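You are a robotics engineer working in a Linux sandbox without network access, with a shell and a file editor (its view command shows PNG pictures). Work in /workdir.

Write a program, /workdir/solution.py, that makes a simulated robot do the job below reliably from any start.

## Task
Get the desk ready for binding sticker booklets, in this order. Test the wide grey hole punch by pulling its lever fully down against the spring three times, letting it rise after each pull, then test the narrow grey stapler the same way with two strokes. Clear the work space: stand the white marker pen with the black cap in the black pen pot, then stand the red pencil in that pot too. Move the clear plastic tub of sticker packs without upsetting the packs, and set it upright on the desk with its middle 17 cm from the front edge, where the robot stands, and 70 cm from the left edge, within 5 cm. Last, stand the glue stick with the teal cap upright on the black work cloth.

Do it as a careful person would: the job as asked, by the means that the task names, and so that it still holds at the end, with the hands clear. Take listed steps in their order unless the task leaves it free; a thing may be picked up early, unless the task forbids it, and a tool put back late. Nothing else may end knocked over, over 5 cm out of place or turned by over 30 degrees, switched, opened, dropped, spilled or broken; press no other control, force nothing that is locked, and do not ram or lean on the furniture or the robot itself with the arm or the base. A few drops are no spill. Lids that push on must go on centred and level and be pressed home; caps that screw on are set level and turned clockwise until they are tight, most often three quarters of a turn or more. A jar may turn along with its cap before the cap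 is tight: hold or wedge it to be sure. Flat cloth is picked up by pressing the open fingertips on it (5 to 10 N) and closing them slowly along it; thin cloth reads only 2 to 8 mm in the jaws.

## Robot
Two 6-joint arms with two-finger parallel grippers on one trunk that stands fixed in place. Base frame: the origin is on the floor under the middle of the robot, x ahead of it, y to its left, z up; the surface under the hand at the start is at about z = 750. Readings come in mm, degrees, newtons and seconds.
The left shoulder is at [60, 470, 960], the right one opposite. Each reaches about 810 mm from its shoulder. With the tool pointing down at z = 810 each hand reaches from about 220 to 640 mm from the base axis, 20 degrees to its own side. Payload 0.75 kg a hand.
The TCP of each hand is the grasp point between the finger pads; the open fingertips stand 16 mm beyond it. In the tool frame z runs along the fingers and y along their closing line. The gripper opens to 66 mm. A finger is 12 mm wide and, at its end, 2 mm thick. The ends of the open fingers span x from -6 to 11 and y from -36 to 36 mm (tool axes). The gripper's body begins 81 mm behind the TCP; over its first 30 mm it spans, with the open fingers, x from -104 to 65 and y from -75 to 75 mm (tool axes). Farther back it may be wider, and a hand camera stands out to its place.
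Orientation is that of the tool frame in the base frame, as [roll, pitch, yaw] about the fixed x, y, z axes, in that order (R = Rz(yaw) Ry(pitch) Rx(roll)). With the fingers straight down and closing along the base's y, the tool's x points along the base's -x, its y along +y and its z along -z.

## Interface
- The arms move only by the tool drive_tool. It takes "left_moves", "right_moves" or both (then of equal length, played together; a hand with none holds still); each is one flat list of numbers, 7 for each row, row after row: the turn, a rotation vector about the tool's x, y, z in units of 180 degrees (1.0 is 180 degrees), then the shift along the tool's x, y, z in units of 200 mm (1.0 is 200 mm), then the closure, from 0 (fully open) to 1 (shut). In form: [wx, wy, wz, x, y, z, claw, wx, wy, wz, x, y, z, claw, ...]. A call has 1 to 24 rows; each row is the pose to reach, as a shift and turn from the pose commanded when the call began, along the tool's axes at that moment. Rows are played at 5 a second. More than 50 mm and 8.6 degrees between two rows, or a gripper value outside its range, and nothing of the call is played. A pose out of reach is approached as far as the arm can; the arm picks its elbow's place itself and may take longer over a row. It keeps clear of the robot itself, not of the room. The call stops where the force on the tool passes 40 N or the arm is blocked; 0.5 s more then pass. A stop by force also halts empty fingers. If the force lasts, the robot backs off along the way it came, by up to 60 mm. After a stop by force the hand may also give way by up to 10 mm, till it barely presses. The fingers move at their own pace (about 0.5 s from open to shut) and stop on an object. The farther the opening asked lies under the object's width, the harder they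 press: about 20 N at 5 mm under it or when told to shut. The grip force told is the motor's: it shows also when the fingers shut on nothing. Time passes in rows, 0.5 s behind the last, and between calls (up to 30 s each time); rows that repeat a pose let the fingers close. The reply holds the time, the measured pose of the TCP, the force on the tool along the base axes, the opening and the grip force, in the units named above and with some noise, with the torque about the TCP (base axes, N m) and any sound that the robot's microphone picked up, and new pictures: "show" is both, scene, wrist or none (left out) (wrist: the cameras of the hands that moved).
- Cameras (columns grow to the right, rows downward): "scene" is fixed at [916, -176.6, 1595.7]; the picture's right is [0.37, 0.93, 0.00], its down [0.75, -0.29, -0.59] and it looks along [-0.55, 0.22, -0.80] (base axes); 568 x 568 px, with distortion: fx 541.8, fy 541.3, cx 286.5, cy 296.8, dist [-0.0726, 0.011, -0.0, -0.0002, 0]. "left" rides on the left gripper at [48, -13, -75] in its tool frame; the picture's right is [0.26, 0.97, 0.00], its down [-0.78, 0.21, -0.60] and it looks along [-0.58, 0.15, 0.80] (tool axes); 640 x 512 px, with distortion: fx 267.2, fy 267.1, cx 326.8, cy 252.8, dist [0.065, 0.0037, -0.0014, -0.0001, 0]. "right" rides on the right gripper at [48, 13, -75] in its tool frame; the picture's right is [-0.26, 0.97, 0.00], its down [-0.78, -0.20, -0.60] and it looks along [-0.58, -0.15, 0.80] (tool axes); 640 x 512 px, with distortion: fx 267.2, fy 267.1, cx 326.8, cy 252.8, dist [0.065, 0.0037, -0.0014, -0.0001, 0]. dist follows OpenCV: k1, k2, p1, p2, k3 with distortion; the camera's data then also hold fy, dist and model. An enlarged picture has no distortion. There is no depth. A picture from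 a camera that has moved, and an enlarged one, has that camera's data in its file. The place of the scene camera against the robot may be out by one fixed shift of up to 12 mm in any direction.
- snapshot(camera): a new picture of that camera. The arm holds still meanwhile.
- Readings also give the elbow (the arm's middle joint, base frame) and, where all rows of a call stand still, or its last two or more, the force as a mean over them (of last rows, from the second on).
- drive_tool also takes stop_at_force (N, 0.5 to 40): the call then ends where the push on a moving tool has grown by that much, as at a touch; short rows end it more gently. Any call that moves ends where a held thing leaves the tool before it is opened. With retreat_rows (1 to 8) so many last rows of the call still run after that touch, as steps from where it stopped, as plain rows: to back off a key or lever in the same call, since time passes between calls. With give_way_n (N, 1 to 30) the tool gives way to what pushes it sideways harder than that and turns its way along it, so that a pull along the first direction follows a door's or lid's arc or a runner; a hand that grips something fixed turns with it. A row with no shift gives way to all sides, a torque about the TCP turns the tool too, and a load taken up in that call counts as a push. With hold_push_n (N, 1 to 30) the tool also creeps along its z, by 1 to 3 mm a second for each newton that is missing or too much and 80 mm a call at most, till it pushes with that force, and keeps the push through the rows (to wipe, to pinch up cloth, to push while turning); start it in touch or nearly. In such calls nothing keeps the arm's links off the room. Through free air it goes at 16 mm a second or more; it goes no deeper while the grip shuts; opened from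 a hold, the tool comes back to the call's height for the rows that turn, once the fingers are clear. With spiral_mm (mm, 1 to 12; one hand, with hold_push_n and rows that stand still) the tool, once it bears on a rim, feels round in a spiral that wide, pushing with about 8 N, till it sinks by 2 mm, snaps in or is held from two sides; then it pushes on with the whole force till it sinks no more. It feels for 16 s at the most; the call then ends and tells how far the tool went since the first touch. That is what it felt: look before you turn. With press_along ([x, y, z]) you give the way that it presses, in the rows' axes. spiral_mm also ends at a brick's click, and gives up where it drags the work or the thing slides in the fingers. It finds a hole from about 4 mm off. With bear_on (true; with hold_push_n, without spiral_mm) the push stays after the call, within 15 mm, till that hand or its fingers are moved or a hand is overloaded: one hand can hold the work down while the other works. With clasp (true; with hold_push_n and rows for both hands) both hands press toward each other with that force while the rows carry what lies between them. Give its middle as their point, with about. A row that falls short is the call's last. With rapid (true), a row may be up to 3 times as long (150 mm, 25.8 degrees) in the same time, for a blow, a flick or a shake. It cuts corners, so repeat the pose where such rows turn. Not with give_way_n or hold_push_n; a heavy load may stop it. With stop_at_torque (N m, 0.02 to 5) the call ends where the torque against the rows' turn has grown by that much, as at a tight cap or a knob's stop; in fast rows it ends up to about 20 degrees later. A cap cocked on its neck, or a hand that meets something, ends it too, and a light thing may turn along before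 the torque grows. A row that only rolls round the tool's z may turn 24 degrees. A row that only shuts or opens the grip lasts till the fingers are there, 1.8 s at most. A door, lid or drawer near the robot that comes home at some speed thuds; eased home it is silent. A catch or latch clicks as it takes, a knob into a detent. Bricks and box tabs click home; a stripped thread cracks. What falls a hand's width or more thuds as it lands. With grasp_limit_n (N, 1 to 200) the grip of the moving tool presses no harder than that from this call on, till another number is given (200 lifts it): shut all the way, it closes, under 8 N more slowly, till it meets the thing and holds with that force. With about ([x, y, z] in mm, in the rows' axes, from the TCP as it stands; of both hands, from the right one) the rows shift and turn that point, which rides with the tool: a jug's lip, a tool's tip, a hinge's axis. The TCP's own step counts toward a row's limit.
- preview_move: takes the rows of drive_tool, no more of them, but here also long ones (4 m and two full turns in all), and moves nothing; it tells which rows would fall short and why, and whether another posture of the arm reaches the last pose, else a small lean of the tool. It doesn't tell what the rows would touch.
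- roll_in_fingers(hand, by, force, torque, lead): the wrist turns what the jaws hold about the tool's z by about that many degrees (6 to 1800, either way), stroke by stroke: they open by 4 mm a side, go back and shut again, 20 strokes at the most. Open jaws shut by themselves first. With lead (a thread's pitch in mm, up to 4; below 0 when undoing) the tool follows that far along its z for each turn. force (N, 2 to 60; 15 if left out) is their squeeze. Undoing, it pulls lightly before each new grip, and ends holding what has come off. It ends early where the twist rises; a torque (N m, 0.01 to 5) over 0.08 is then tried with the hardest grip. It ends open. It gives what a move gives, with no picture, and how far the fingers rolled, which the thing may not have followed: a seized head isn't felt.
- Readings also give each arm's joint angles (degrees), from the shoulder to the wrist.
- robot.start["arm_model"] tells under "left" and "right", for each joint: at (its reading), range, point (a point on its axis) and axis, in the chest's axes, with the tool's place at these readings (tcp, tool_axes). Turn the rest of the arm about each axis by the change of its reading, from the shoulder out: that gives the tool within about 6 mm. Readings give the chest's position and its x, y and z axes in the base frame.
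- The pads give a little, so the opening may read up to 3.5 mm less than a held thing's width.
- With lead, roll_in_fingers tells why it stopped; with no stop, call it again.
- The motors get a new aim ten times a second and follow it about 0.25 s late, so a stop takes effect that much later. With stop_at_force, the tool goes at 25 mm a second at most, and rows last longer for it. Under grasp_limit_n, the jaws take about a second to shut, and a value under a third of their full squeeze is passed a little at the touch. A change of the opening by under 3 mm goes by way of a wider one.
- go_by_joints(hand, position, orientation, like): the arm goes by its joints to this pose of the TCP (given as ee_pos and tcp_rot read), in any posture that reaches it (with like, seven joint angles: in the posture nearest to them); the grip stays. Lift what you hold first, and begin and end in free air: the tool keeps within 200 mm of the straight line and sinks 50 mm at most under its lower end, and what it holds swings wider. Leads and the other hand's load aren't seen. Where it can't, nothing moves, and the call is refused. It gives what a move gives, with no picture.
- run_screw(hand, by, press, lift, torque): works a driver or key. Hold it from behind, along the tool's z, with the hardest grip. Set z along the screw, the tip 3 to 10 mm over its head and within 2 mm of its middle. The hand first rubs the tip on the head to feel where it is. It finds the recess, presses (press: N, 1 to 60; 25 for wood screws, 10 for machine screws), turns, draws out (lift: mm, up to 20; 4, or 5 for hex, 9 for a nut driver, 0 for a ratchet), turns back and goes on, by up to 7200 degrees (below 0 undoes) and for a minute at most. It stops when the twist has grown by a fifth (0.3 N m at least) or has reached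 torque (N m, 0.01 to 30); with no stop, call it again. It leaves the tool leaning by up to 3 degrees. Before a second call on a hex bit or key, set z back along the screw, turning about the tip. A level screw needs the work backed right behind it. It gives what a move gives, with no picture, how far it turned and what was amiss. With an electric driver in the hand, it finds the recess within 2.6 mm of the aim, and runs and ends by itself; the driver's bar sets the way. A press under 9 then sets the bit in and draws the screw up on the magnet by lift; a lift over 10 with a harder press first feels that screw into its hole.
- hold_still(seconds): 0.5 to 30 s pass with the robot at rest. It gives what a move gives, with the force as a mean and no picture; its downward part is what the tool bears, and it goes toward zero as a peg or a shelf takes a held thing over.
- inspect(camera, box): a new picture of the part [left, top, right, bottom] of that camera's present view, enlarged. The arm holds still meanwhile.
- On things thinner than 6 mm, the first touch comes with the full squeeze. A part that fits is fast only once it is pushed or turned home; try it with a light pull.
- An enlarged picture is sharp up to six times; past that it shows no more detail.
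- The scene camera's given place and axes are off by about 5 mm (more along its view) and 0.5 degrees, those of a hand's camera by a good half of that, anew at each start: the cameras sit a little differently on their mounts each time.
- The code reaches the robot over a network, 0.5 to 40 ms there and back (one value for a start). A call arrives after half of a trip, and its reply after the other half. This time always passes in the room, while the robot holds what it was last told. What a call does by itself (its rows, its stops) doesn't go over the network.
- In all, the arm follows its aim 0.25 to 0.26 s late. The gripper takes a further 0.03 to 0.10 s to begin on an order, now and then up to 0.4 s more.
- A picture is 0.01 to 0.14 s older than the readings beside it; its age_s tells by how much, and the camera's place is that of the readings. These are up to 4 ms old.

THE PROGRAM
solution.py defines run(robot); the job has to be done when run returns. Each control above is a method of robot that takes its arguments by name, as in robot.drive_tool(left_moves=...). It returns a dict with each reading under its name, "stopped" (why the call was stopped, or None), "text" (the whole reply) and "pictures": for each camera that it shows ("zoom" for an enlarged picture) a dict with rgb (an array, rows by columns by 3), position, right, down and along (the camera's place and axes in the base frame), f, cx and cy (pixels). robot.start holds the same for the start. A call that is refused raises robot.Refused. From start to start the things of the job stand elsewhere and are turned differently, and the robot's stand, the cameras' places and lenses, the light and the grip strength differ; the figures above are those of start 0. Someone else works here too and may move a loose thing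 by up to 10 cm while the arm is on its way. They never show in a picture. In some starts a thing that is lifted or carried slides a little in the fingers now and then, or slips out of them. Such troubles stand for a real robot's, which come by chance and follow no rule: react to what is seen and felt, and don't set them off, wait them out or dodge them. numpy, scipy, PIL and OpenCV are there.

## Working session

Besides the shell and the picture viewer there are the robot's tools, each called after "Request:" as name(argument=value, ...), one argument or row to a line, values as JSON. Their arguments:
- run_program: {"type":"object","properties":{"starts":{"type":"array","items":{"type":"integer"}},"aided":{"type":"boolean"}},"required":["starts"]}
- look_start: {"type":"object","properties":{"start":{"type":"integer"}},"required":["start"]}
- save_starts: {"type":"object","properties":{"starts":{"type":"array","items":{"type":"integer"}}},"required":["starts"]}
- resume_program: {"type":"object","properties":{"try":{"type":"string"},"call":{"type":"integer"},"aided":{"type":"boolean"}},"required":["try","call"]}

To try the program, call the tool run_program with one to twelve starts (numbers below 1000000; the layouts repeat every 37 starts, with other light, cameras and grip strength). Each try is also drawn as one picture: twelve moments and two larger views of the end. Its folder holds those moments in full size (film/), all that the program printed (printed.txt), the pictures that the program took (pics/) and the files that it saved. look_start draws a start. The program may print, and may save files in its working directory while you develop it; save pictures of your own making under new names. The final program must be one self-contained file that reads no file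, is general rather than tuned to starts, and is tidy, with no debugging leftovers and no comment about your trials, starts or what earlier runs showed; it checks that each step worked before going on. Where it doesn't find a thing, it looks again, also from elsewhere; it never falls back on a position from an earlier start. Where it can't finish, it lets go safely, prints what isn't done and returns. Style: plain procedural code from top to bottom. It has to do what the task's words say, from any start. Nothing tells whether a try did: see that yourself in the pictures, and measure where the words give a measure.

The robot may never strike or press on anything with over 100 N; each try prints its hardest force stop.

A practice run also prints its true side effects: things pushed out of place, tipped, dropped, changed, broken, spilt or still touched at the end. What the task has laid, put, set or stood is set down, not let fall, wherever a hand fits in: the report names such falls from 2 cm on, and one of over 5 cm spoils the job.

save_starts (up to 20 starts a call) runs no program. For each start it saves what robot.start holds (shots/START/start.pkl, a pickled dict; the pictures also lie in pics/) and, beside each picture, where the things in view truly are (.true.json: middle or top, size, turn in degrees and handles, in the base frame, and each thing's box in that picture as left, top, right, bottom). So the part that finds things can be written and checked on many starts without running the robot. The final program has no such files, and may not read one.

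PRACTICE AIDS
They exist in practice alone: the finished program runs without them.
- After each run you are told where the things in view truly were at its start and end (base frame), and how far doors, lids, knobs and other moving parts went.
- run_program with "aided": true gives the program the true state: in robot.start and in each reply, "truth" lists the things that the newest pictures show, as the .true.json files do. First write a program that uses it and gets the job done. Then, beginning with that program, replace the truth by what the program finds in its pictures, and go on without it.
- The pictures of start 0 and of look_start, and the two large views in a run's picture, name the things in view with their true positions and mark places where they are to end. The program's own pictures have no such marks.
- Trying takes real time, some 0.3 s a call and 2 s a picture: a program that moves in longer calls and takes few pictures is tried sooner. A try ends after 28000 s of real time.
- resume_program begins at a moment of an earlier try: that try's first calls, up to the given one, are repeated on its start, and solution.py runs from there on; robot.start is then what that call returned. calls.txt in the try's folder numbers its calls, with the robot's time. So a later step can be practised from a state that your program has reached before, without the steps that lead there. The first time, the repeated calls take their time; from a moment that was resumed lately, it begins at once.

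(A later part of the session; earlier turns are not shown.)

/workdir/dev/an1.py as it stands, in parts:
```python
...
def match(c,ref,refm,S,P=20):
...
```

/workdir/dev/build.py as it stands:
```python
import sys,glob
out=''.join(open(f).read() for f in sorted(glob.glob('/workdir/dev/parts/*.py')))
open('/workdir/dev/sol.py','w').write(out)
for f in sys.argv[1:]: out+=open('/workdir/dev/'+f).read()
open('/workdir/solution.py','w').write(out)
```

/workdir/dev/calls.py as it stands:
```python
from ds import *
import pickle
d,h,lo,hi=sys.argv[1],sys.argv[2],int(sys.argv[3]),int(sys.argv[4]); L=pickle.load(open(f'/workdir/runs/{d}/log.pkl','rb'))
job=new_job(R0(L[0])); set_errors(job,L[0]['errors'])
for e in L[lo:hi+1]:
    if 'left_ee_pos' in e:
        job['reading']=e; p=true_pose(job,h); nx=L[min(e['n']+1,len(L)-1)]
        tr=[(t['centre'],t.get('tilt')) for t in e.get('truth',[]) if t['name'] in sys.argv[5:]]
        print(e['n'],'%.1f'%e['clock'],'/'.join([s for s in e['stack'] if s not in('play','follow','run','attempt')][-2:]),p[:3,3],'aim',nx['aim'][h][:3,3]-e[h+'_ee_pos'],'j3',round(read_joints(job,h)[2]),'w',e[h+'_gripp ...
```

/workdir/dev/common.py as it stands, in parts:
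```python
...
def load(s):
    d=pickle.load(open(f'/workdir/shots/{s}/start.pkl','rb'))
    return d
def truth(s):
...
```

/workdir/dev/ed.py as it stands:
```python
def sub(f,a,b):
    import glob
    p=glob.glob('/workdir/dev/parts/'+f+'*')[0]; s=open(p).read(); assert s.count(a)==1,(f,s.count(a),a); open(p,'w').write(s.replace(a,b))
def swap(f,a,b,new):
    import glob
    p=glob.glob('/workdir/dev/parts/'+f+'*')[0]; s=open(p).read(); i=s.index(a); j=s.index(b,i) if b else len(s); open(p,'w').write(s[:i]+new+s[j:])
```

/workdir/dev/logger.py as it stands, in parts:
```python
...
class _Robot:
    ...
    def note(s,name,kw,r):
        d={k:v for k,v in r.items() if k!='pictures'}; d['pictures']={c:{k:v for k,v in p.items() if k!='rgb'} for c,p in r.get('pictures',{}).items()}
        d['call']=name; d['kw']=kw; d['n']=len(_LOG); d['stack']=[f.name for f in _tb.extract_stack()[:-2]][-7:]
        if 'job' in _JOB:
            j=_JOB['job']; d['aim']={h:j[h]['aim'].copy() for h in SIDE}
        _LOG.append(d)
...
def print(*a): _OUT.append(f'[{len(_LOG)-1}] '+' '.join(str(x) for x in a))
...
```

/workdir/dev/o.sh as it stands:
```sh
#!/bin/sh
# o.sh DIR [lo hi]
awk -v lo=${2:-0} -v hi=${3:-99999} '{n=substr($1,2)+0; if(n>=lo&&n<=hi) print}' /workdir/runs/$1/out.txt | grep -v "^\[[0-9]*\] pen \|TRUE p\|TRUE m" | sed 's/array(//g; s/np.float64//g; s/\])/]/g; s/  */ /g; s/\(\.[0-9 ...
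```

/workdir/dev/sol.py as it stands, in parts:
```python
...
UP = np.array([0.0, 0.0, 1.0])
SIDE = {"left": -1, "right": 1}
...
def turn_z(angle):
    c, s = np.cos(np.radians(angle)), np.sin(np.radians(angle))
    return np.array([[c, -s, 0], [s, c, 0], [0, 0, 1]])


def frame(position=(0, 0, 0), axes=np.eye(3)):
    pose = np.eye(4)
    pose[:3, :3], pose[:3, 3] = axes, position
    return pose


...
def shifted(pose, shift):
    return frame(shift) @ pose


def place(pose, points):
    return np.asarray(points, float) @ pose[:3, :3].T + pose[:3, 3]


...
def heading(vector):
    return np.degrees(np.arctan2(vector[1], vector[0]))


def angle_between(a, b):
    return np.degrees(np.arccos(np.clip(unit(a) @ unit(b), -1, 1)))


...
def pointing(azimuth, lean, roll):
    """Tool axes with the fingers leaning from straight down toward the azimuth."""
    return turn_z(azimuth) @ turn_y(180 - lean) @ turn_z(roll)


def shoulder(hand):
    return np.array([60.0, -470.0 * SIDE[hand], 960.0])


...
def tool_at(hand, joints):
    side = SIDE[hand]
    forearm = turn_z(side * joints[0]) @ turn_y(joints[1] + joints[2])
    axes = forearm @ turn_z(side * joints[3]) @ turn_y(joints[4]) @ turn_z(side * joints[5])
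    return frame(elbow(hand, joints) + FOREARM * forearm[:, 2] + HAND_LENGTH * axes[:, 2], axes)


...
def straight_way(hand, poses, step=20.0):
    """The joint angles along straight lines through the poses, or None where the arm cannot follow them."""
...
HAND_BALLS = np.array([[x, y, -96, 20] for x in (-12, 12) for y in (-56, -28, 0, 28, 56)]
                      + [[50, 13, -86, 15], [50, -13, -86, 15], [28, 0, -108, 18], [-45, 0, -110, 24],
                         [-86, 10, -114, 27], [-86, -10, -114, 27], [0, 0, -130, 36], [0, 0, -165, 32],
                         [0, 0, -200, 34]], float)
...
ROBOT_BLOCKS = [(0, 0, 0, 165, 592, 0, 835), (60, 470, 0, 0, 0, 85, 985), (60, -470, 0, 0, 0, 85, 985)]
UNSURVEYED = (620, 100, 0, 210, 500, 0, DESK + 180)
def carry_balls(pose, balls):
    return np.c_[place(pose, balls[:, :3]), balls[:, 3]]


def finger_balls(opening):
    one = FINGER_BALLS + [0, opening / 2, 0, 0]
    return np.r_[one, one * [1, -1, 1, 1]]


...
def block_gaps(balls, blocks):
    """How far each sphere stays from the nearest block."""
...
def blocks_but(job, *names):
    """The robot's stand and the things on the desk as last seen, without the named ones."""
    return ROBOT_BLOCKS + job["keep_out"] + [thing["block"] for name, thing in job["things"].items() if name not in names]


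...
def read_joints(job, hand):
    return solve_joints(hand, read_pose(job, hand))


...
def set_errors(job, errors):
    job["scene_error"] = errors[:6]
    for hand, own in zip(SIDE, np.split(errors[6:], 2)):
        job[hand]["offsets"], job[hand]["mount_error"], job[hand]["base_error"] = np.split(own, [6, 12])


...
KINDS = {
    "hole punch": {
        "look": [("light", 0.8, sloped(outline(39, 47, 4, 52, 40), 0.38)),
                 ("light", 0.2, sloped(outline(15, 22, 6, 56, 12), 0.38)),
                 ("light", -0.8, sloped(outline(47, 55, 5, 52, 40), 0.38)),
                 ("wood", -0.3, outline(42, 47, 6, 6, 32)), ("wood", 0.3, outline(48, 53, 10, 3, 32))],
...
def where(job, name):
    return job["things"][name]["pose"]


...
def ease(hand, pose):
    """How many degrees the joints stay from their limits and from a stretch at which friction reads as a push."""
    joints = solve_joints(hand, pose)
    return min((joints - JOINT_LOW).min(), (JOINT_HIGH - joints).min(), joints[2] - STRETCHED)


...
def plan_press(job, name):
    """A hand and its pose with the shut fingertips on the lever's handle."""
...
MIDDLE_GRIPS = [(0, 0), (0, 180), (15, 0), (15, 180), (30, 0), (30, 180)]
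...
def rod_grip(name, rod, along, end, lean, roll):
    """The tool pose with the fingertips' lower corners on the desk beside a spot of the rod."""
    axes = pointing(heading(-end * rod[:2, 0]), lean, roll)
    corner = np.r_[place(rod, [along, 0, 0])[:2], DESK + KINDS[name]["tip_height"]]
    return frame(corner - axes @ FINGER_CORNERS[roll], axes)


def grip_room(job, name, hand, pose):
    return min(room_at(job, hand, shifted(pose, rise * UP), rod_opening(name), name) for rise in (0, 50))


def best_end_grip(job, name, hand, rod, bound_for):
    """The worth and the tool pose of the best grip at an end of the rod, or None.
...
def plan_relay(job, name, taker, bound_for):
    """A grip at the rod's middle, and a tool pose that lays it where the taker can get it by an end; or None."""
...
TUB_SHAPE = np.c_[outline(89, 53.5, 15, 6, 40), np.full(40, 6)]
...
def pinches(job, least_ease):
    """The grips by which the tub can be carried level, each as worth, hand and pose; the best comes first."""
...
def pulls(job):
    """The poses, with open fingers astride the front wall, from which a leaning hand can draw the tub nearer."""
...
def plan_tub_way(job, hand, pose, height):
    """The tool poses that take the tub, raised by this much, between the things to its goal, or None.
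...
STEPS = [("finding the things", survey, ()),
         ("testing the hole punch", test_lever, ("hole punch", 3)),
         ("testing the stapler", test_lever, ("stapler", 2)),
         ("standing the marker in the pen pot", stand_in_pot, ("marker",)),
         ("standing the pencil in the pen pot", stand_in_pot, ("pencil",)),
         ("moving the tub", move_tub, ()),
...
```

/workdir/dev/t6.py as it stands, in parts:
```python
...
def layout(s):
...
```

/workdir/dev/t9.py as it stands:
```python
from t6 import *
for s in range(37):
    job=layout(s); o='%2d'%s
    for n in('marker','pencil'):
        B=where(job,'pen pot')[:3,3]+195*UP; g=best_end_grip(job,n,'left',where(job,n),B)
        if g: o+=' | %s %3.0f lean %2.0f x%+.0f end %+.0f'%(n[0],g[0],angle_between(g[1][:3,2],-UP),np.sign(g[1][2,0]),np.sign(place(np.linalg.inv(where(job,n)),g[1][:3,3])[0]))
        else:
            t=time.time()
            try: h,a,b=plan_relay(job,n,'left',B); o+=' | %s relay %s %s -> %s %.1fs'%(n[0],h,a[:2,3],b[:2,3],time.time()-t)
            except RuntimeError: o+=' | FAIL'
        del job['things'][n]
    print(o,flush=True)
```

```bash
cd /workdir/dev; ./o.sh 011_start0 120 143 | grep marker; python3 - <<'E'
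import pickle
L=pickle.load(open('/workdir/runs/011_start0/log.pkl','rb'))
for e in L[118:142]:
    for t in e.get('truth',[]):
        if t['name']=='marker pen' and t['centre'][2]<770: print(e['n'],round(e['clock'],1),t['centre'],t.get('yaw'))
E
python3 calls.py 011_start0 left 236 243 "sticker tub"; cat t10.py | head -20
```

```text
[123] fit ['marker'] [429.9 197.2 759. ] 119 [0.62, 0.49, 0.53, 0.62]
[127] take marker ([ 0.1, -0.1, 0. ], [-1.4, 0.6, -1.1]) 0.0 [-7.6, 1.4, 5.2]
[127] Trouble: the marker is not in the fingers.
[133] fit ['marker'] [478.2 200.6 759. ] 127 [0.68, 0.45, 0.34, 0.0]
[138] fit ['marker'] [478. 200.6 759. ] 126 [0.56, 0.46, 0.45, 0.56]
[143] take marker ([0.3, 0.1, 0.3], [-1.4, -1.4, 1.4]) 16.2 [-6.8, 2.3, 7.7]
118 262.5 [436.0, 197.0, 759.0] -60.0
119 267.0 [436.0, 197.0, 759.0] -60.0
120 270.8 [436.0, 197.0, 759.0] -60.0
121 274.5 [436.0, 197.0, 759.0] -60.0
236 507.4 take/move [504.3 214.4 842.8] aim [-1.6  1.6 -5.5] j3 79 w 24.3 F [2.4, -2.3, 4.2]  ([561.0, 164.0, 783.0], 0)
237 511.2 take/move [505.3 215.4 794.8] aim [-2.2  1.5 -6.2] j3 80 w 24.3 F [1.7, -1.2, 5.6]  ([561.0, 164.0, 783.0], 0)
238 512.5 take/set_fingers [505.3 215.4 794.3] aim [-2.2  1.5 -5.7] j3 81 w 2.1 F [-1.7, 0.4, 7.3]  ([560.0, 165.0, 783.0], 0)
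239 517.7 carry_tub/move [502.5 216.6 865.3] aim [ 6.9 -2.8 31.8] j3 77 w 3.5 F [3.5, -2.7, -14.8]  ([557.0, 167.0, 846.0], 7)
241 521.0 move_tub/carry_tub [438.6 216.4 876.5] aim [ 0.5 -2.7 15.3] j3 94 w 8.1 F [18.0, -9.7, -6.0]  ([485.0, 182.0, 811.0], 27)
242 522.3 release/set_fingers [437.4 213.8 880.3] aim [ 1.7 -0.1 11.5] j3 94 w 24.0 F [15.1, -10.0, -2.0]  ([487.0, 181.0, 812.0], 30)
243 524.6 release/move [435.9 216.  927.9] aim [ 2.3 -0.5 15.6] j3 90 w 24.0 F [1.0, 0.2, -9.1]  ([487.0, 181.0, 812.0], 30)
from t6 import *
def draw(job,s):
    im=np.full((300,330,3),235,np.uint8); k=.3
    px=lambda p:(int((750-p[1])*k),int((900-p[0])*k))
    def blk(b,c):
        P=place(frame((b[0],b[1],0),turn_z(b[2])),outline(b[3],b[4],b[5],0)); cv2.polylines(im,[np.int32([px(p) for p in P])],True,c,1)
    for b in ROBOT_BLOCKS: blk(b,(0,0,0))
    for n,t in job['things'].items(): blk(t['block'],{'tub':(0,0,255),'pen pot':(200,0,0)}.get(n,(90,90,90)))
    cv2.circle(im,px(job['goal']),15,(0,160,0),1); cv2.putText(im,str(s),(3,14),0,.5,(0,0,0),1)
    return im
if __name__=='__main__':
    save('a.png',sheet([draw(layout(s),s) for s in range(20)],5))
    for s in range(37):
        j=layout(s); g=j['goal']; print(s,g,where(j,'tub')[:2,3]-g,where(j,'pen pot')[:2,3]-g,where(j,'stapler')[:2,3]-g,round(heading(where(j,'tub')[:2,0])),round(heading(where(j,'stapler')[:2,0])),where(j,'glue stick')[:2,3]-where(j,'hole punch')[:2,3])Traceback (most recent call last):
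  File "<stdin>", line 5, in <module>
KeyError: 'clock'
```

```bash
cd /workdir/dev; python3 - <<'E'
import pickle
L=pickle.load(open('/workdir/runs/011_start0/log.pkl','rb'))
for e in L[118:142]:
    for t in e.get('truth',[]):
        if t['name']=='marker pen' and t['centre'][2]<770: print(e['n'],e['call'],e.get('clock'),t['centre'],t.get('yaw'))
E
cat >> t9.py <<'E'
E
cat > t16.py <<'E'
from t6 import *
import sys
M=float(sys.argv[1])
ROBOT_BLOCKS[:]=[(0,0,0,165,592,M,835+M),(60,470,0,0,0,85+M,985+M),(60,-470,0,0,0,85+M,985+M)]
for s in range(37):
    job=layout(s); o='%2d'%s
    B=where(job,'pen pot')[:3,3]+195*UP; hand=min(SIDE,key=lambda side:np.linalg.norm(shoulder(side)-B))
    for n in('hole punch','stapler'):
        try: plan_press(job,n)
        except RuntimeError: o+=' PRESSFAIL'
    for n in('marker','pencil'):
        g=best_end_grip(job,n,hand,where(job,n),B)
        if g and g[0]>=KINDS[n]['good_grip']: o+=' | %s %3.0f lean %2.0f'%(n[0],g[0],angle_between(g[1][:3,2],-UP))
        else:
            r=plan_relay(job,n,hand,B); o+=' | %s relay(%s) %s'%(n[0],g and round(g[0]),r and r[0])
        del job['things'][n]
    print(o,flush=True)
E
(python3 t16.py 0 > /tmp/a0.txt &  python3 t16.py 22 > /tmp/a22.txt; wait); diff /tmp/a0.txt /tmp/a22.txt; grep -c relay /tmp/a0.txt; grep None$ /tmp/a22.txt
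```

```text
118 drive_tool 262.5 [436.0, 197.0, 759.0] -60.0
119 drive_tool 267.0 [436.0, 197.0, 759.0] -60.0
120 drive_tool 270.8 [436.0, 197.0, 759.0] -60.0
121 drive_tool 274.5 [436.0, 197.0, 759.0] -60.0
122 snapshot None [436.0, 197.0, 759.0] -60.0
123 inspect None [436.0, 197.0, 759.0] -60.0
124 drive_tool 277.3 [436.0, 197.0, 759.0] -60.0
125 drive_tool 278.8 [485.0, 199.0, 759.0] -53.0
126 drive_tool 280.8 [485.0, 199.0, 759.0] -53.0
127 drive_tool 282.1 [485.0, 199.0, 759.0] -53.0
128 drive_tool 283.4 [485.0, 199.0, 759.0] -53.0
129 drive_tool 285.6 [485.0, 199.0, 759.0] -53.0
130 drive_tool 289.3 [485.0, 199.0, 759.0] -53.0
131 drive_tool 292.6 [485.0, 199.0, 759.0] -53.0
132 snapshot None [485.0, 199.0, 759.0] -53.0
133 inspect None [485.0, 199.0, 759.0] -53.0
134 drive_tool 296.4 [485.0, 199.0, 759.0] -53.0
135 drive_tool 301.5 [485.0, 199.0, 759.0] -53.0
136 drive_tool 305.2 [485.0, 199.0, 759.0] -53.0
137 snapshot None [485.0, 199.0, 759.0] -53.0
138 inspect None [485.0, 199.0, 759.0] -53.0
139 drive_tool 307.6 [485.0, 199.0, 759.0] -53.0
140 drive_tool 309.4 [485.0, 199.0, 759.0] -53.0
141 drive_tool 310.7 [485.0, 199.0, 759.0] -53.0
1c1
<  0 | m relay(None) left | p  50 lean 35
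---
>  0 | m relay(None) left | p  41 lean 25
20c20
< 19 | m  77 lean 55 | p  51 lean 35
---
> 19 | m  77 lean 55 | p  40 lean 45
22c22
< 21 | m  62 lean 55 | p  56 lean 45
---
> 21 | m  62 lean 55 | p  47 lean 50
27c27
< 26 | m relay(53) right | p  44 lean 30
---
> 26 | m relay(53) right | p relay(None) left
33c33
< 32 | m  73 lean 50 | p relay(17) left
---
> 32 | m  73 lean 50 | p relay(None) None
37c37
< 36 | m  69 lean 45 | p  58 lean 50
---
> 36 | m  64 lean 40 | p  58 lean 50
10
32 | m  73 lean 50 | p relay(None) None
```

```bash
cd /workdir/dev; python3 - <<'E'
import pickle,glob,re,collections
C=collections.Counter()
for f in sorted(glob.glob('/workdir/runs/0*/log.pkl')):
    try: L=pickle.load(open(f,'rb'))
    except Exception as e: continue
    for e in L:
        t=e.get('text','') or ''
        for l in t.split('\n'):
            if re.match(r'(clock|left_|right_|chest|picture|truth|scene|left:|right:)',l) or not l.strip(): continue
            C[re.sub(r'-?[\d.]+','#',l)[:200]]+=1
for k,v in C.most_common(30): print(v,k)
print(L[5].keys())
E
```

```text
1746 left joints allow a turn about the tool's z of: [#, #]
1131 right joints allow a turn about the tool's z of: [#, #]
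653 taken
598 # times; it has an f, cx and cy of its own
299 stops so far: #, the hardest at # N
47 heard: thud
13 stopped in row # (left hand): the force on the tool passed its limit at # N (the readings are from after the stop); the commanded pose is now the measured one
5 stopped in row # (right hand): the force on the tool passed its limit at # N (the readings are from after the stop); the commanded pose is now the measured one
3 left hand out of reach, approached as far as the arm can: row # (row #: the arm would meet the robot's body; short by # mm and # degrees)
1 stopped in row # (right hand): the held thing left the tool; the commanded pose is now the measured one
1 stopped in row # (left hand): the held thing left the tool; the commanded pose is now the measured one
dict_keys(['stopped', 'text', 'taken', 'truth', 'pictures', 'call', 'kw', 'n', 'stack', 'aim'])
```

```bash
cd /workdir/dev; python3 - <<'E'
import pickle,glob,re,collections
C=collections.Counter()
for f in sorted(glob.glob('/workdir/runs/01[01]*/log.pkl')):
    L=pickle.load(open(f,'rb'))
    for e in L:
        t=e.get('text','') or ''
        if 'heard' in t: C[f.split('/')[-2],'/'.join(s for s in e['stack'] if s not in('play','follow','run','attempt'))]+=1
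for k,v in sorted(C.items()): print(v,k)
E
```

```text
2 ('011_start0', 'test_lever/stroke/move')
3 ('011_start14', '<module>/test_lever/stroke')
2 ('011_start14', 'test_lever/stroke/move')
1 ('011_start22', '<module>/test_lever/stroke')
4 ('011_start22', 'test_lever/stroke/move')
1 ('011_start26', '<module>/test_lever/stroke')
2 ('011_start26', 'test_lever/stroke/move')
1 ('011_start31', '<module>/test_lever/stroke')
4 ('011_start31', 'test_lever/stroke/move')
3 ('011_start5', '<module>/test_lever/stroke')
2 ('011_start5', 'test_lever/stroke/move')
1 ('011_start6', '<module>/test_lever/stroke')
4 ('011_start6', 'test_lever/stroke/move')
3 ('011_start9', '<module>/test_lever/stroke')
2 ('011_start9', 'test_lever/stroke/move')
```

```bash
cd /workdir/dev; for s in 31 6 9 5 14 22; do echo == $s; ./o.sh 011_start$s | grep -A14 "take tub" | grep "take tub\|TRUE sticker\|lifted" | cut -c1-110 | head -5; ./o.sh 011_start$s | grep " way " | tail -1; done; python3 - <<'E'
from common import *
for t in truth(0):
    if 'stick' in t['name'] or t['name'] in('pen pot','stapler','stapler arm'): print({k:v for k,v in t.items() if k!='box'})
import pickle,glob
for f in sorted(glob.glob('/workdir/runs/011*/log.pkl')):
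    L=pickle.load(open(f,'rb')); print(f.split('/')[-2], max(e.get('left_grasp_force',0) for e in L), max(e.get('right_grasp_force',0) for e in L))
E
```

```text
== 31
[205] take tub ([-0.3, 0. , -0.4], [-0.9, 1.3, -0.3]) 2.1 [-2.5, 1.4, 6.8]
[207] lifted [-2.6 2.1 -6.6] [7.0, -3.5, -14.0]
[207] TRUE sticker tub [562.0, 118.0, 787.0] yaw -138.0 tilt 4 [749.0, 825.0]
[209] TRUE sticker tub [510.0, 194.0, 789.0] yaw -138.0 tilt 5 [749.0, 830.0]
[211] TRUE sticker tub [414.0, 284.0, 793.0] yaw -149.0 tilt 5 [753.0, 832.0]
[197] way left 16 29 378 gap 24 end 5.18 -12 reach 531
== 6
[287] take tub ([ 0.2, -0.2, -0.8], [-2.4, -0.1, -1.7]) 2.2 [-1.4, -1.1, 5.6]
[289] lifted [-0.9 -1.1 -6.6] [5.2, 3.6, -14.7]
[289] TRUE sticker tub [563.0, -113.0, 787.0] yaw -144.0 tilt 3 [749.0, 824.0]
[291] TRUE sticker tub [490.0, -16.0, 789.0] yaw -96.0 tilt 4 [752.0, 827.0]
[293] TRUE sticker tub [379.0, 94.0, 785.0] yaw -85.0 tilt 2 [750.0, 821.0]
[279] way right 16 34 636 gap 17 end 9.27 0 reach 558
== 9
[266] take tub ([-0.1, 0.3, 0.2], [-0.1, 1.7, -3.3]) 2.2 [-4.5, 3.3, 5.6]
[268] lifted [-0.3 1.2 -3.1] [3.8, -3.0, -13.5]
[268] TRUE sticker tub [570.0, 98.0, 787.0] yaw -143.0 tilt 4 [749.0, 826.0]
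[270] TRUE sticker tub [507.0, 98.0, 792.0] yaw -89.0 tilt 5 [753.0, 831.0]
[272] TRUE sticker tub [458.0, 202.0, 791.0] yaw -53.0 tilt 5 [751.0, 832.0]
[257] way left 16 43 1075 gap 8 end 6.86 0 reach 545
== 5
[311] take tub ([-0.2, 0.2, -0.1], [ 1.1, -0. , 1.2]) 2.4 [7.7, -7.0, 9.8]
[313] lifted [-0.1 1.2 -5.5] [0.2, 1.6, -15.2]
[313] TRUE sticker tub [485.0, 81.0, 792.0] yaw -136.0 tilt 2 [757.0, 827.0]
[315] TRUE sticker tub [456.0, 108.0, 799.0] yaw -82.0 tilt 2 [763.0, 836.0]
[317] TRUE sticker tub [386.0, 208.0, 796.0] yaw -50.0 tilt 2 [760.0, 832.0]
[305] way left 16 44 916 gap 19 end 23.20 -42 reach 502
== 14
[208] take tub ([ 0. , 0.2, -0.3], [-0.6, -0.8, -2.4]) 2.0 [4.4, -2.7, 8.2]
[210] lifted [-0.6 0.8 -5.4] [9.3, -6.1, -15.2]
[210] TRUE sticker tub [535.0, 128.0, 788.0] yaw -136.0 tilt 2 [753.0, 824.0]
[212] TRUE sticker tub [505.0, 208.0, 792.0] yaw -148.0 tilt 2 [756.0, 828.0]
[214] TRUE sticker tub [407.0, 257.0, 795.0] yaw -179.0 tilt 2 [760.0, 831.0]
[202] way left 16 29 349 gap 23 end 5.03 -42 reach 496
== 22
[212] take tub ([-0.1, 0. , 0.5], [-1.2, 1.2, -1.5]) 2.0 [6.3, -4.6, 7.7]
[214] lifted [-2.5 1.3 -7.5] [-2.8, 2.6, -14.5]
[214] TRUE sticker tub [557.0, 117.0, 787.0] yaw -138.0 tilt 2 [751.0, 823.0]
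[216] TRUE sticker tub [473.0, 196.0, 792.0] yaw -84.0 tilt 2 [757.0, 828.0]
[218] TRUE sticker tub [399.0, 293.0, 796.0] yaw -102.0 tilt 2 [760.0, 831.0]
[207] way left 16 31 473 gap 19 end 3.33 0 reach 527
{'name': 'stapler arm', 'centre': [360.0, 119.0, 791.0], 'handles': [[360.0, 160.0, 806.0]], 'moves': 'turns', 'axis': [-1.0, 0.0, 0.0], 'pivot': [360.0, 61.0, 774.0], 'now': -0.0, 'shut_open': [0.0, 9.0]}
{'name': 'pen pot', 'top': [524.0, 351.0, 754.0], 'size': [55.0, 55.0], 'yaw': -131.0}
{'name': 'sticker tub', 'centre': [639.0, 127.0, 783.0], 'size': [219.0, 148.0, 66.0], 'yaw': -135.0, 'tilt': 0, 'foot_top_z': [750.0, 816.0]}
{'name': 'glue stick', 'centre': [332.0, -181.0, 798.0], 'size': [25.0, 24.0, 97.0], 'yaw': 101.0, 'tilt': 0, 'foot_top_z': [750.0, 847.0]}
{'name': 'stapler', 'centre': [360.0, 120.0, 766.0], 'size': [150.0, 38.0, 32.0], 'yaw': -90.0, 'tilt': 0, 'foot_top_z': [750.0, 782.0]}
011_start0 20.6 16.1
011_start14 33.5 33.4
011_start22 33.5 33.2
011_start26 25.5 25.4
011_start31 21.5 22.1
011_start5 33.6 33.2
011_start6 26.5 26.7
011_start9 26.9 26.1
```

```bash
cd /workdir/dev; cat pics.py; cat fast.py | cut -c1-200 | tail -22; python3 - <<'E'
import pickle,glob
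L=pickle.load(open('/workdir/runs/011_start0/log.pkl','rb'))
for e in L[215:245]:
    print(e['n'],e['call'],list(e['pictures']),e['stack'][-3:], [ (t['name'],t.get('centre'),t.get('size'),t.get('tilt')) for t in e.get('truth',[]) if 'pack' in t['name']][:3] if e['n'] in(222,232) else '')
print({t['name'] for e in L for t in e.get('truth',[])})
E
```

```text
from common import *
import sys
d=sys.argv[1]; L=runlog(d); sc=float(sys.argv[2]); cols=int(sys.argv[3]); want=[]
for a in sys.argv[4:]:
    lo,_,hi=a.partition('-'); want+=range(int(lo),int(hi or lo)+1)
ims=[]
for e in L:
    if e['n'] in want:
        for c,p in e['pictures'].items():
            im=cv2.resize(p['rgb'],None,fx=sc,fy=sc,interpolation=cv2.INTER_AREA); cv2.putText(im,str(e['n']),(3,14),0,.5,(255,255,0),1); ims.append(im)
save('a.png',sheet(ims,cols))


_TAB={1006.7: ([-0.016, 0.919, 0.323, -0.594, 2.188, 3.666, -0.699, -0.373, 0.115, 3.06, -1.52, 1.221, 0.094, -0.037, -0.045, 0.056, -1.449, -4.693, -2.8, 1.406, -0.061, 0.043, -0.033, 0.488, -0.692, 
_survey=survey
def survey(job):
    k=round(float(job['robot'].start['pictures']['scene']['position'][0]),1)
    if k not in _TAB: return _survey(job)
    e,T,g=_TAB[k]; set_errors(job,np.array(e)); job['tub_goal']=np.array(g)
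    for n,p in T.items(): p=np.array(p); note(job,n,frame(p[:3,3],Rotation.from_matrix(p[:3,:3]).as_matrix()))
    b=where(job,'tub')@frame((0,-185,0)); job['keep_out']=[(*b[:2,3],heading(b[:2,0]),220,100,0,860)]
STEPS[0]=('s',survey,())
215 snapshot ['scene'] ['attempt', 'refresh', 'look'] 
216 snapshot ['scene'] ['move_tub', 'tub_at_goal', 'look'] 
217 inspect ['zoom'] ['move_tub', 'tub_at_goal', 'zoom'] 
218 drive_tool [] ['approach', 'set_fingers', 'play'] 
219 drive_tool [] ['travel', 'follow', 'play'] 
220 drive_tool [] ['travel', 'follow', 'play'] 
221 snapshot ['left'] ['approach', 'close_views', 'look'] 
222 inspect ['zoom'] ['approach', 'close_views', 'zoom'] [('checked sticker pack', [606.0, 140.0, 776.0], [135.0, 65.0, 1.0], 44), ('rosebud sticker pack', [614.0, 154.0, 776.0], [145.0, 64.0, 1.0], 44), ('posy sticker pack', [618.0, 146.0, 777.0], [165.0, 68.0, 1.0], 44)]
223 drive_tool [] ['pull_nearer', 'set_fingers', 'play'] 
224 drive_tool [] ['move', 'follow', 'play'] 
225 drive_tool [] ['settle', 'follow', 'play'] 
226 drive_tool [] ['move', 'follow', 'play'] 
227 drive_tool [] ['move', 'follow', 'play'] 
228 drive_tool [] ['move', 'follow', 'play'] 
229 drive_tool [] ['move', 'follow', 'play'] 
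230 drive_tool [] ['approach', 'set_fingers', 'play'] 
231 drive_tool [] ['travel', 'follow', 'play'] 
232 snapshot ['left'] ['approach', 'close_views', 'look'] [('rosebud sticker pack', [537.0, 191.0, 776.0], [145.0, 64.0, 1.0], 44), ('tulip sticker pack', [538.0, 196.0, 775.0], [150.0, 61.0, 1.0], 44), ('posy sticker pack', [541.0, 183.0, 777.0], [165.0, 68.0, 1.0], 44)]
233 inspect ['zoom'] ['approach', 'close_views', 'zoom'] 
234 drive_tool [] ['travel', 'follow', 'play'] 
235 drive_tool [] ['take', 'set_fingers', 'play'] 
236 drive_tool [] ['move', 'follow', 'play'] 
237 drive_tool [] ['move', 'follow', 'play'] 
238 drive_tool [] ['take', 'set_fingers', 'play'] 
239 drive_tool [] ['move', 'follow', 'play'] 
240 inspect ['zoom'] ['move_tub', 'carry_tub', 'zoom'] 
241 drive_tool [] ['carry_tub', 'follow', 'play'] 
242 drive_tool [] ['release', 'set_fingers', 'play'] 
243 drive_tool [] ['move', 'follow', 'play'] 
244 drive_tool [] ['travel', 'follow', 'play'] 
{'rosy sticker pack', 'stapler arm', 'hole punch lever', 'moon sticker pack', 'sponge', 'landscape sticker pack', 'desk front strip', 'glue stick', 'rosebud sticker pack', 'marker pen', 'work cloth', 'checked sticker pack', 'pebble sticker pack', 'posy sticker pack', 'tulip sticker pack', 'star sticker book', 'stapler', 'pencil', 'pen pot', 'sticker tub', 'night sticker pack', 'pond sticker pack', 'lilac sticker pack', 'index card', 'sprig sticker pack', 'letter sheet', 'hole punch', 'pen case lid', 'pen case', 'pen'}
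```

```bash
cd /workdir/dev; python3 pics.py 011_start0 0.9 2 232 233 240 222; python3 - <<'E'
from ds import *
import pickle,glob
L=pickle.load(open('/workdir/runs/011_start0/log.pkl','rb'))
seen={}
for e in L[215:240]:
    T=e.get('truth',[]); tub=[t for t in T if t['name']=='sticker tub']
    if not tub: continue
    P=frame(tub[0]['centre'],turn_z(tub[0]['yaw']))
    for t in T:
        if 'sticker pack' in t['name'] or 'book' in t['name']: seen[t['name']]=(place(np.linalg.inv(P),t['centre']).round(),t['size'],t['tilt'],t.get('foot_top_z'),t['yaw'])
for k,v in sorted(seen.items(),key=lambda kv:kv[1][0][1]): print(k,*v)
E
```

```text
pond sticker pack [-11. -52.  -7.] [150.0, 41.0, 1.0] 37 [826.0, 852.0] -136.0
lilac sticker pack [-10. -52.  -8.] [140.0, 43.0, 1.0] 37 [825.0, 851.0] -136.0
night sticker pack [ -8. -49.  -8.] [165.0, 48.0, 2.0] 37 [823.0, 853.0] -136.0
tulip sticker pack [ -6. -42.  -4.] [150.0, 61.0, 1.0] 37 [823.0, 861.0] -136.0
rosebud sticker pack [ -1. -40.  -4.] [145.0, 64.0, 1.0] 37 [823.0, 862.0] -136.0
checked sticker pack [ 14. -36.  -4.] [135.0, 65.0, 1.0] 37 [823.0, 862.0] -136.0
sprig sticker pack [ -5. -35.  -5.] [160.0, 62.0, 1.0] 37 [822.0, 860.0] -136.0
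posy sticker pack [  2. -28.  -6.] [165.0, 68.0, 1.0] 44 [753.0, 801.0] -137.0
star sticker book [  9. -26.  -9.] [150.0, 55.0, 7.0] 44 [753.0, 796.0] -135.0
```

View /workdir/viz/a.png

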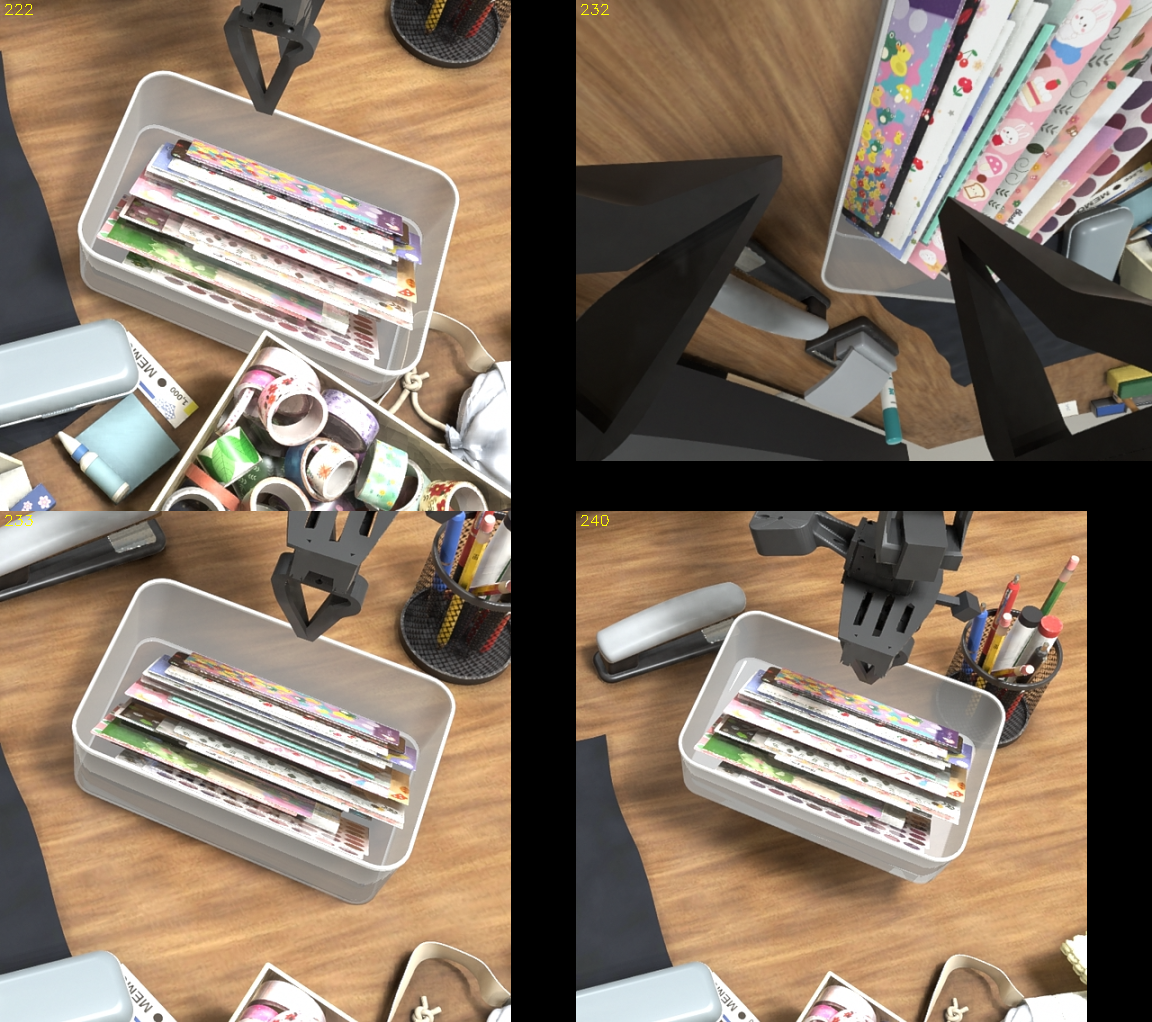

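```bash
cd /workdir/dev; cat > mkres.py <<'E'
from t6 import *
import pickle,sys
d,call,step=sys.argv[1],int(sys.argv[2]),int(sys.argv[3]); L=pickle.load(open(f'/workdir/runs/{d}/log.pkl','rb'))
s=int(d.split('start')[1])%37; job=layout(s); T={}
for e in L[:call+1]:
    for t in e.get('truth',[]):
        if t['name'] in('sticker tub','glue stick') or t['name']=='pen pot' and 'top' in t: T[t['name']]=t
th={n:t['pose'] for n,t in job['things'].items() if step<=3 or n!='marker' and (step<=4 or n!='pencil')}
if 'sticker tub' in T: th['tub']=frame((*T['sticker tub']['centre'][:2],750),turn_z(T['sticker tub']['yaw']))
if 'pen pot' in T: th['pen pot']=frame((*T['pen pot']['top'][:2],750))
nx=[e for e in L[call+1:] if 'aim' in e][0]
open('res.py','w').write(f'''

def survey(job):
    set_errors(job,np.array({L[0]['errors'].tolist()})); job['tub_goal']=np.array({list(map(float,job['goal']))+[750.]}); job['keep_out']={[tuple(map(float,b)) for b in job['keep_out']]}
    for n,p in { {n:p.tolist() for n,p in th.items()} }.items(): note(job,n,np.array(p))
    for h,p in { {h:p.tolist() for h,p in nx['aim'].items()} }.items(): job[h]['aim']=np.array(p)
    if {step}>3: job['potted']['marker']=1
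_nj=new_job
def new_job(robot):
    job=_nj(robot); survey(job); return job
STEPS[:]=STEPS[{step}:]
''')
E
python3 - <<'E'
from ed import sub,swap
sub('20','''ROBOT_BLOCKS = [(0, 0, 0, 165, 592, 0, 835), (60, 470, 0, 0, 0, 85, 985), (60, -470, 0, 0, 0, 85, 985)]''','''ROBOT_BLOCKS = np.array([(0, 0, 0, 165, 592, 0, 835), (60, 470, 0, 0, 0, 85, 985), (60, -470, 0, 0, 0, 85, 985)])''')
sub('20','''    return ROBOT_BLOCKS + job["keep_out"] + [thing["block"] for name, thing in job["things"].items() if name not in names]''','''    things = [thing["block"] for name, thing in job["things"].items() if name not in names]
    return [*(ROBOT_BLOCKS + job["berth"] * np.array([0, 0, 0, 0, 0, 1, 1])), *job["keep_out"], *things]''')
sub('30','''"last_view": {}, "grip": None, "keep_out": [UNSURVEYED], "tub_front": np.array([-1.0, 0, 0]), "strokes": {}, "potted": {}}''','''"last_view": {}, "grip": None, "keep_out": [UNSURVEYED], "berth": 10.0, "tub_front": np.array([-1.0, 0, 0]),
           "strokes": {}, "potted": {}}''')
sub('30','''            return job["reading"]["stopped"]
    return None''','''            return job["reading"]["stopped"]
        if "out of reach" in job["reading"]["text"]:
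            lag = np.where(arm["direction"] > 0, arm["lag"][1], arm["lag"][-1])
            arm["aim"] = tool_at(hand, read_joints(job, hand) - lag)
            job["berth"] = min(job["berth"] + 7 * ("robot's body" in job["reading"]["text"]), 31)
            return "out of reach"
    return None''')
sub('70','''    for hand in SIDE:
        for end in (1, -1):
            for lean, roll in MIDDLE_GRIPS:
                pose = rod_grip(name, rod, 0, end, lean, roll)
                room = grip_room(job, name, hand, pose)
                if room > 0:
                    grips.append((lean - min(room, 10) - min(ease(hand, pose), 10), hand, pose))''','''    for hand, along, end, (lean, roll) in product(SIDE, (0, -0.3, 0.3), (1, -1), MIDDLE_GRIPS):
        pose = rod_grip(name, rod, along * KINDS[name]["length"], end, lean, roll)
        room = grip_room(job, name, hand, pose)
        if room > 0:
            grips.append((lean + 20 * abs(along) - min(room, 15) - min(ease(hand, pose), 10), hand, pose))''')
sub('70','"""A grip at the rod\'s middle, and','"""A grip near the rod\'s middle, and')
E
sed -i 's/^ROBOT_BLOCKS\[:\].*$//; s/job=layout(s); o=/job=layout(s); job["berth"]=M; o=/' t16.py; python3 build.py logger.py; (python3 t16.py 10 > /tmp/a0.txt &  python3 t16.py 24 > /tmp/a22.txt; wait); grep relay /tmp/a0.txt; echo; grep relay /tmp/a22.txt; grep -c FAIL /tmp/a22.txt
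```

```text
 0 | m relay(None) left | p  48 lean 35
 4 | m  79 lean 55 | p relay(None) left
 5 | m relay(None) left | p relay(None) left
 6 | m relay(50) right | p relay(None) left
 8 | m relay(52) left | p  40 lean 35
 9 | m relay(57) left | p  58 lean 50
11 | m relay(None) right | p  56 lean 40
25 | m  77 lean 55 | p relay(None) left
26 | m relay(53) right | p relay(None) left
32 | m  73 lean 50 | p relay(17) left

 0 | m relay(None) left | p  40 lean 25
 4 | m  79 lean 55 | p relay(None) left
 5 | m relay(None) left | p relay(None) left
 6 | m relay(50) right | p relay(None) left
 8 | m relay(52) left | p  40 lean 35
 9 | m relay(57) left | p  58 lean 50
11 | m relay(None) right | p  56 lean 40
25 | m  77 lean 55 | p relay(None) left
26 | m relay(53) right | p relay(None) left
32 | m  73 lean 50 | p relay(None) None
0
```

```bash
cd /workdir/dev; cat > t17.py <<'E'
from t6 import *
job=layout(32); del job['things']['marker']; print(where(job,'pencil')[:3,3],heading(where(job,'pencil')[:2,0]),[t for t in truth(32) if t['name']=='pencil'], where(job,'pen pot')[:3,3])
for M in(0,8,14,20,26):
    job['berth']=M; rod=where(job,'pencil'); G=[]
    for hand, along, end, (lean, roll) in product(SIDE, (0, -0.3, 0.3), (1, -1), MIDDLE_GRIPS):
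        pose = rod_grip('pencil', rod, along * 172, end, lean, roll); G.append((round(grip_room(job,'pencil',hand,pose)),hand,along,end,lean,roll))
    print(M,sorted(G)[-4:])
E
python3 t17.py; ls ../shots/32/pics
```

```text
[241. 279. 754.] 102.0 [{'name': 'pencil', 'centre': [241.0, 279.0, 754.0], 'size': [172.0, 8.0, 8.0], 'yaw': -78.0, 'tilt': 0, 'foot_top_z': [750.0, 758.0], 'box': [228, 212, 240, 261]}] [458. 462. 750.]
0 [(18, 'left', -0.3, -1, 0, 180), (20, 'left', -0.3, 1, 0, 180), (21, 'left', -0.3, 1, 0, 0), (24, 'left', -0.3, -1, 15, 0)]
8 [(9, 'left', -0.3, 1, 0, 180), (10, 'left', -0.3, 1, 0, 0), (12, 'left', -0.3, -1, 15, 0), (12, 'left', -0.3, -1, 15, 180)]
14 [(1, 'left', -0.3, 1, 0, 0), (1, 'left', -0.3, 1, 0, 180), (4, 'left', -0.3, -1, 15, 0), (4, 'left', -0.3, -1, 15, 180)]
20 [(-7, 'left', -0.3, 1, 0, 0), (-4, 'left', -0.3, -1, 15, 0), (-4, 'left', -0.3, -1, 15, 180), (-1, 'left', -0.3, -1, 30, 0)]
26 [(-14, 'left', -0.3, 1, 0, 0), (-12, 'left', -0.3, -1, 15, 0), (-12, 'left', -0.3, -1, 15, 180), (-7, 'left', -0.3, -1, 30, 0)]
000_left.json
000_left.png
000_left.true.json
000_right.json
000_right.png
000_right.true.json
000_scene.json
000_scene.png
000_scene.true.json
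```

```bash
cd /workdir/dev; python3 - <<'E'
from ed import sub,swap
sub('70','''def rod_grip(name, rod, along, end, lean, roll):
    """The tool pose with the fingertips' lower corners on the desk beside a spot of the rod."""
    axes = pointing(heading(-end * rod[:2, 0]), lean, roll)''','''def rod_grip(name, rod, along, end, lean, roll, cant=0):
    """The tool pose with the fingertips' lower corners on the desk beside a spot of the rod.

    The hand leans along the rod toward the given end, and may be canted to one side.
    """
    axes = Rotation.from_rotvec(cant * rod[:3, 0], degrees=True).as_matrix() @ pointing(heading(-end * rod[:2, 0]), lean, roll)''')
sub('70','''    for hand, along, end, (lean, roll) in product(SIDE, (0, -0.3, 0.3), (1, -1), MIDDLE_GRIPS):
        pose = rod_grip(name, rod, along * KINDS[name]["length"], end, lean, roll)
        room = grip_room(job, name, hand, pose)
        if room > 0:
            grips.append((lean + 20 * abs(along) - min(room, 15) - min(ease(hand, pose), 10), hand, pose))''','''    for hand, along, end, (lean, roll), cant in product(SIDE, (0, -0.3, 0.3), (1, -1), MIDDLE_GRIPS, (0, -15, 15)):
        pose = rod_grip(name, rod, along * KINDS[name]["length"], end, lean, roll, cant)
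        room = grip_room(job, name, hand, pose)
        if room > 0:
            cost = lean + 20 * abs(along) + 0.6 * abs(cant) - min(room, 15) - min(ease(hand, pose), 10)
            grips.append((cost, hand, pose))''')
sub('30','"berth": 10.0','"berth": 8.0')
sub('30','''min(job["berth"] + 7 * ("robot's body" in job["reading"]["text"]), 31)''','''job["berth"] + 5 * ("robot's body" in job["reading"]["text"])''')
E
python3 build.py logger.py; cat > t17.py <<'E'
from t6 import *
for s in (32,25,26,4):
  job=layout(s); del job['things']['marker']; print(s,where(job,'pencil')[:3,3],heading(where(job,'pencil')[:2,0]))
  for M in(8,13,18,23):
    job['berth']=M; t=time.time(); r=plan_relay(job,'pencil','left',where(job,'pen pot')[:3,3]+195*UP)
    print('  ',M,r and (r[0],r[1][:3,3],r[1][:3,2]*57,r[2][:3,3],round(grip_room(job,'pencil',r[0],r[1]))),round(time.time()-t,1))
E
python3 t17.py
```

```text
32 [241. 279. 754.] 102.0
   8 ('left', array([247.3, 269.1, 764.5]), array([-14.4,  -3.1, -55.1]), array([284.1, 269. , 764.5]), 32) 0.8
   13 ('left', array([247.3, 269.1, 764.5]), array([-14.4,  -3.1, -55.1]), array([284.1, 269. , 764.5]), 25) 0.6
   18 ('left', array([247.3, 269.1, 764.5]), array([-14.4,  -3.1, -55.1]), array([284.1, 269. , 764.5]), 18) 0.6
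   23 ('left', array([247.3, 269.1, 764.5]), array([-14.4,  -3.1, -55.1]), array([284.1, 269. , 764.5]), 11) 0.6
25 [309. 231. 754.] 130.0
   8 ('left', array([316.1, 222.6, 765. ]), array([  0.,  -0., -57.]), array([319.5, 234.5, 765. ]), 42) 0.6
   13 ('left', array([316.1, 222.6, 765. ]), array([  0.,  -0., -57.]), array([319.5, 234.5, 765. ]), 42) 0.6
   18 ('left', array([316.1, 222.6, 765. ]), array([  0.,  -0., -57.]), array([319.5, 234.5, 765. ]), 42) 0.6
   23 ('left', array([316.1, 222.6, 765. ]), array([  0.,  -0., -57.]), array([319.5, 234.5, 765. ]), 42) 0.6
26 [339.   5. 754.] 166.0
   8 ('left', array([328.3,   7.7, 765. ]), array([ -0.,   0., -57.]), array([330.5,   5.5, 765. ]), 21) 0.8
   13 ('left', array([328.3,   7.7, 765. ]), array([ -0.,   0., -57.]), array([330.5,   5.5, 765. ]), 21) 0.6
   18 ('left', array([328.3,   7.7, 765. ]), array([ -0.,   0., -57.]), array([330.5,   5.5, 765. ]), 21) 0.5
   23 ('left', array([328.3,   7.7, 765. ]), array([ -0.,   0., -57.]), array([359.,   0., 765.]), 21) 0.7
4 [244. 285. 754.] -46.99999999999999
   8 ('left', array([251.5, 277. , 765. ]), array([  0.,  -0., -57.]), array([289.5, 274.5, 765. ]), 14) 0.7
   13 ('left', array([275.1, 251.7, 765. ]), array([ -0.,   0., -57.]), array([319.5, 257.2, 765. ]), 30) 0.7
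   18 ('left', array([275.1, 251.7, 765. ]), array([ -0.,   0., -57.]), array([280. , 234.4, 765. ]), 24) 0.6
   23 ('left', array([275.1, 251.7, 765. ]), array([ -0.,   0., -57.]), array([280. , 234.4, 765. ]), 18) 0.5
```

```bash
cd /workdir/dev; cat > t18.py <<'E'
from t10 import *
pulls.__globals__['TRACE']=lambda *a:print('  ',*a)
job=layout(0); job['tub_goal']=np.r_[job['goal'],750]
for n in('marker','pencil'): del job['things'][n]
note(job,'tub',where(job,'tub')); b=where(job,'tub')@frame((0,-185,0)); job['keep_out']=[(*b[:2,3],heading(b[:2,0]),220,100,0,860)]
note(job,'tub',shifted(where(job,'tub'),[-78,37,0]))
for w,h,p in pinches(job,4):
    t=time.time(); way=plan_tub_way(job,h,p,16); 
    print(round(w),h,(p[:3,2]*57).round(),p[:3,0].round(1),way is not None and straight_way(h,way) is not None,round(time.time()-t,1))
E
python3 t18.py
```

```text
   way left 16 37 2322 gap 1 end 14.035668847618199 120 reach 523
35 left [  4.  -4. -57.] [0.7 0.7 0. ] False 3.5
   way left 16 35 2323 gap 1 end 14.035668847618199 120 reach 529
30 left [ 11.   3. -56.] [0.7 0.7 0.2] False 3.9
   way left 16 38 2345 gap 0 end 14.035668847618199 120 reach 508
29 left [ -3. -11. -56.] [ 0.7  0.7 -0.2] False 3.9
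   way left 16 33 2379 gap 0 end 14.035668847618199 120 reach 530
25 left [ 18.  10. -53.] [-0.7 -0.7 -0.3] False 3.9
   way left 16 33 2352 gap 1 end 14.035668847618199 120 reach 530
25 left [ 18.  10. -53.] [0.7 0.7 0.3] False 4.0
   way left 16 44 2940 gap -4 end 4.123105625617661 -30 reach 557
16 left [ 24.  16. -49.] [-0.6 -0.6 -0.5] False 3.9
   way left 16 34 1893 gap 3 end 4.123105625617661 120 reach 557
11 left [ 24.  16. -49.] [0.6 0.6 0.5] False 4.0
```

```bash
cd /workdir/dev; cat >> t18.py <<'E'
E
cat > t19.py <<'E'
from t10 import *
job=layout(0); job['tub_goal']=np.r_[job['goal'],750]
for n in('marker','pencil'): del job['things'][n]
note(job,'tub',where(job,'tub')); note(job,'tub',shifted(where(job,'tub'),[-78,37,0]))
w,h,p=pinches(job,4)[0]; tub=where(job,'tub'); held=np.linalg.inv(tub)@p
B=blocks_but(job,'tub')
print({n:np.round(t['block']) for n,t in job['things'].items()})
for name,balls in (('tub',TUB_SHAPE),('+fingers',np.r_[TUB_SHAPE,carry_balls(held,finger_balls(10)[2::2])]),('+f3',np.r_[TUB_SHAPE,carry_balls(held,finger_balls(3))]),('+body',np.r_[TUB_SHAPE,carry_balls(held,np.r_[finger_balls(10)[2::2],HAND_BALLS])])):
  for z in (16,28):
    out=[]
    for along in range(-140,141,35):
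        best=max((block_gaps(carry_balls(frame((440-along*.73+a*.68,262+along*.68+a*.73,750+z),turn_z(yaw)),balls),B).min(),a,yaw) for a in range(-40,41,2) for yaw in range(0,90,3) for yaw in [yaw+90])
        out.append(round(best[0]))
    print(name,z,out)
E
python3 t19.py
```

```text
{'hole punch': array([ 340.,  -60., -180.,   46.,   51.,    7.,  826.]), 'stapler': array([360., 120.,  90.,  66.,  10.,  10., 810.]), 'glue stick': array([ 332., -181.,    0.,    0.,    0.,   13.,  847.]), 'pen pot': array([524., 351.,   0.,   0.,   0.,  45., 926.]), 'tub': array([561., 164.,  45.,  89.,  54.,  21., 822.])}
tub 16 [58, 35, 11, 11, 11, 11, 11, 35, 59]
tub 28 [58, 35, 11, 11, 11, 11, 11, 35, 59]
+fingers 16 [56, 32, 11, 11, 8, 11, 11, 35, 59]
+fingers 28 [56, 32, 11, 11, 9, 11, 11, 35, 59]
+f3 16 [56, 32, 11, 11, 8, 11, 11, 35, 59]
+f3 28 [56, 32, 11, 11, 9, 11, 11, 35, 59]
+body 16 [56, 32, 11, 11, 8, 11, 11, 35, 51]
+body 28 [56, 32, 11, 11, 9, 11, 11, 35, 57]
```

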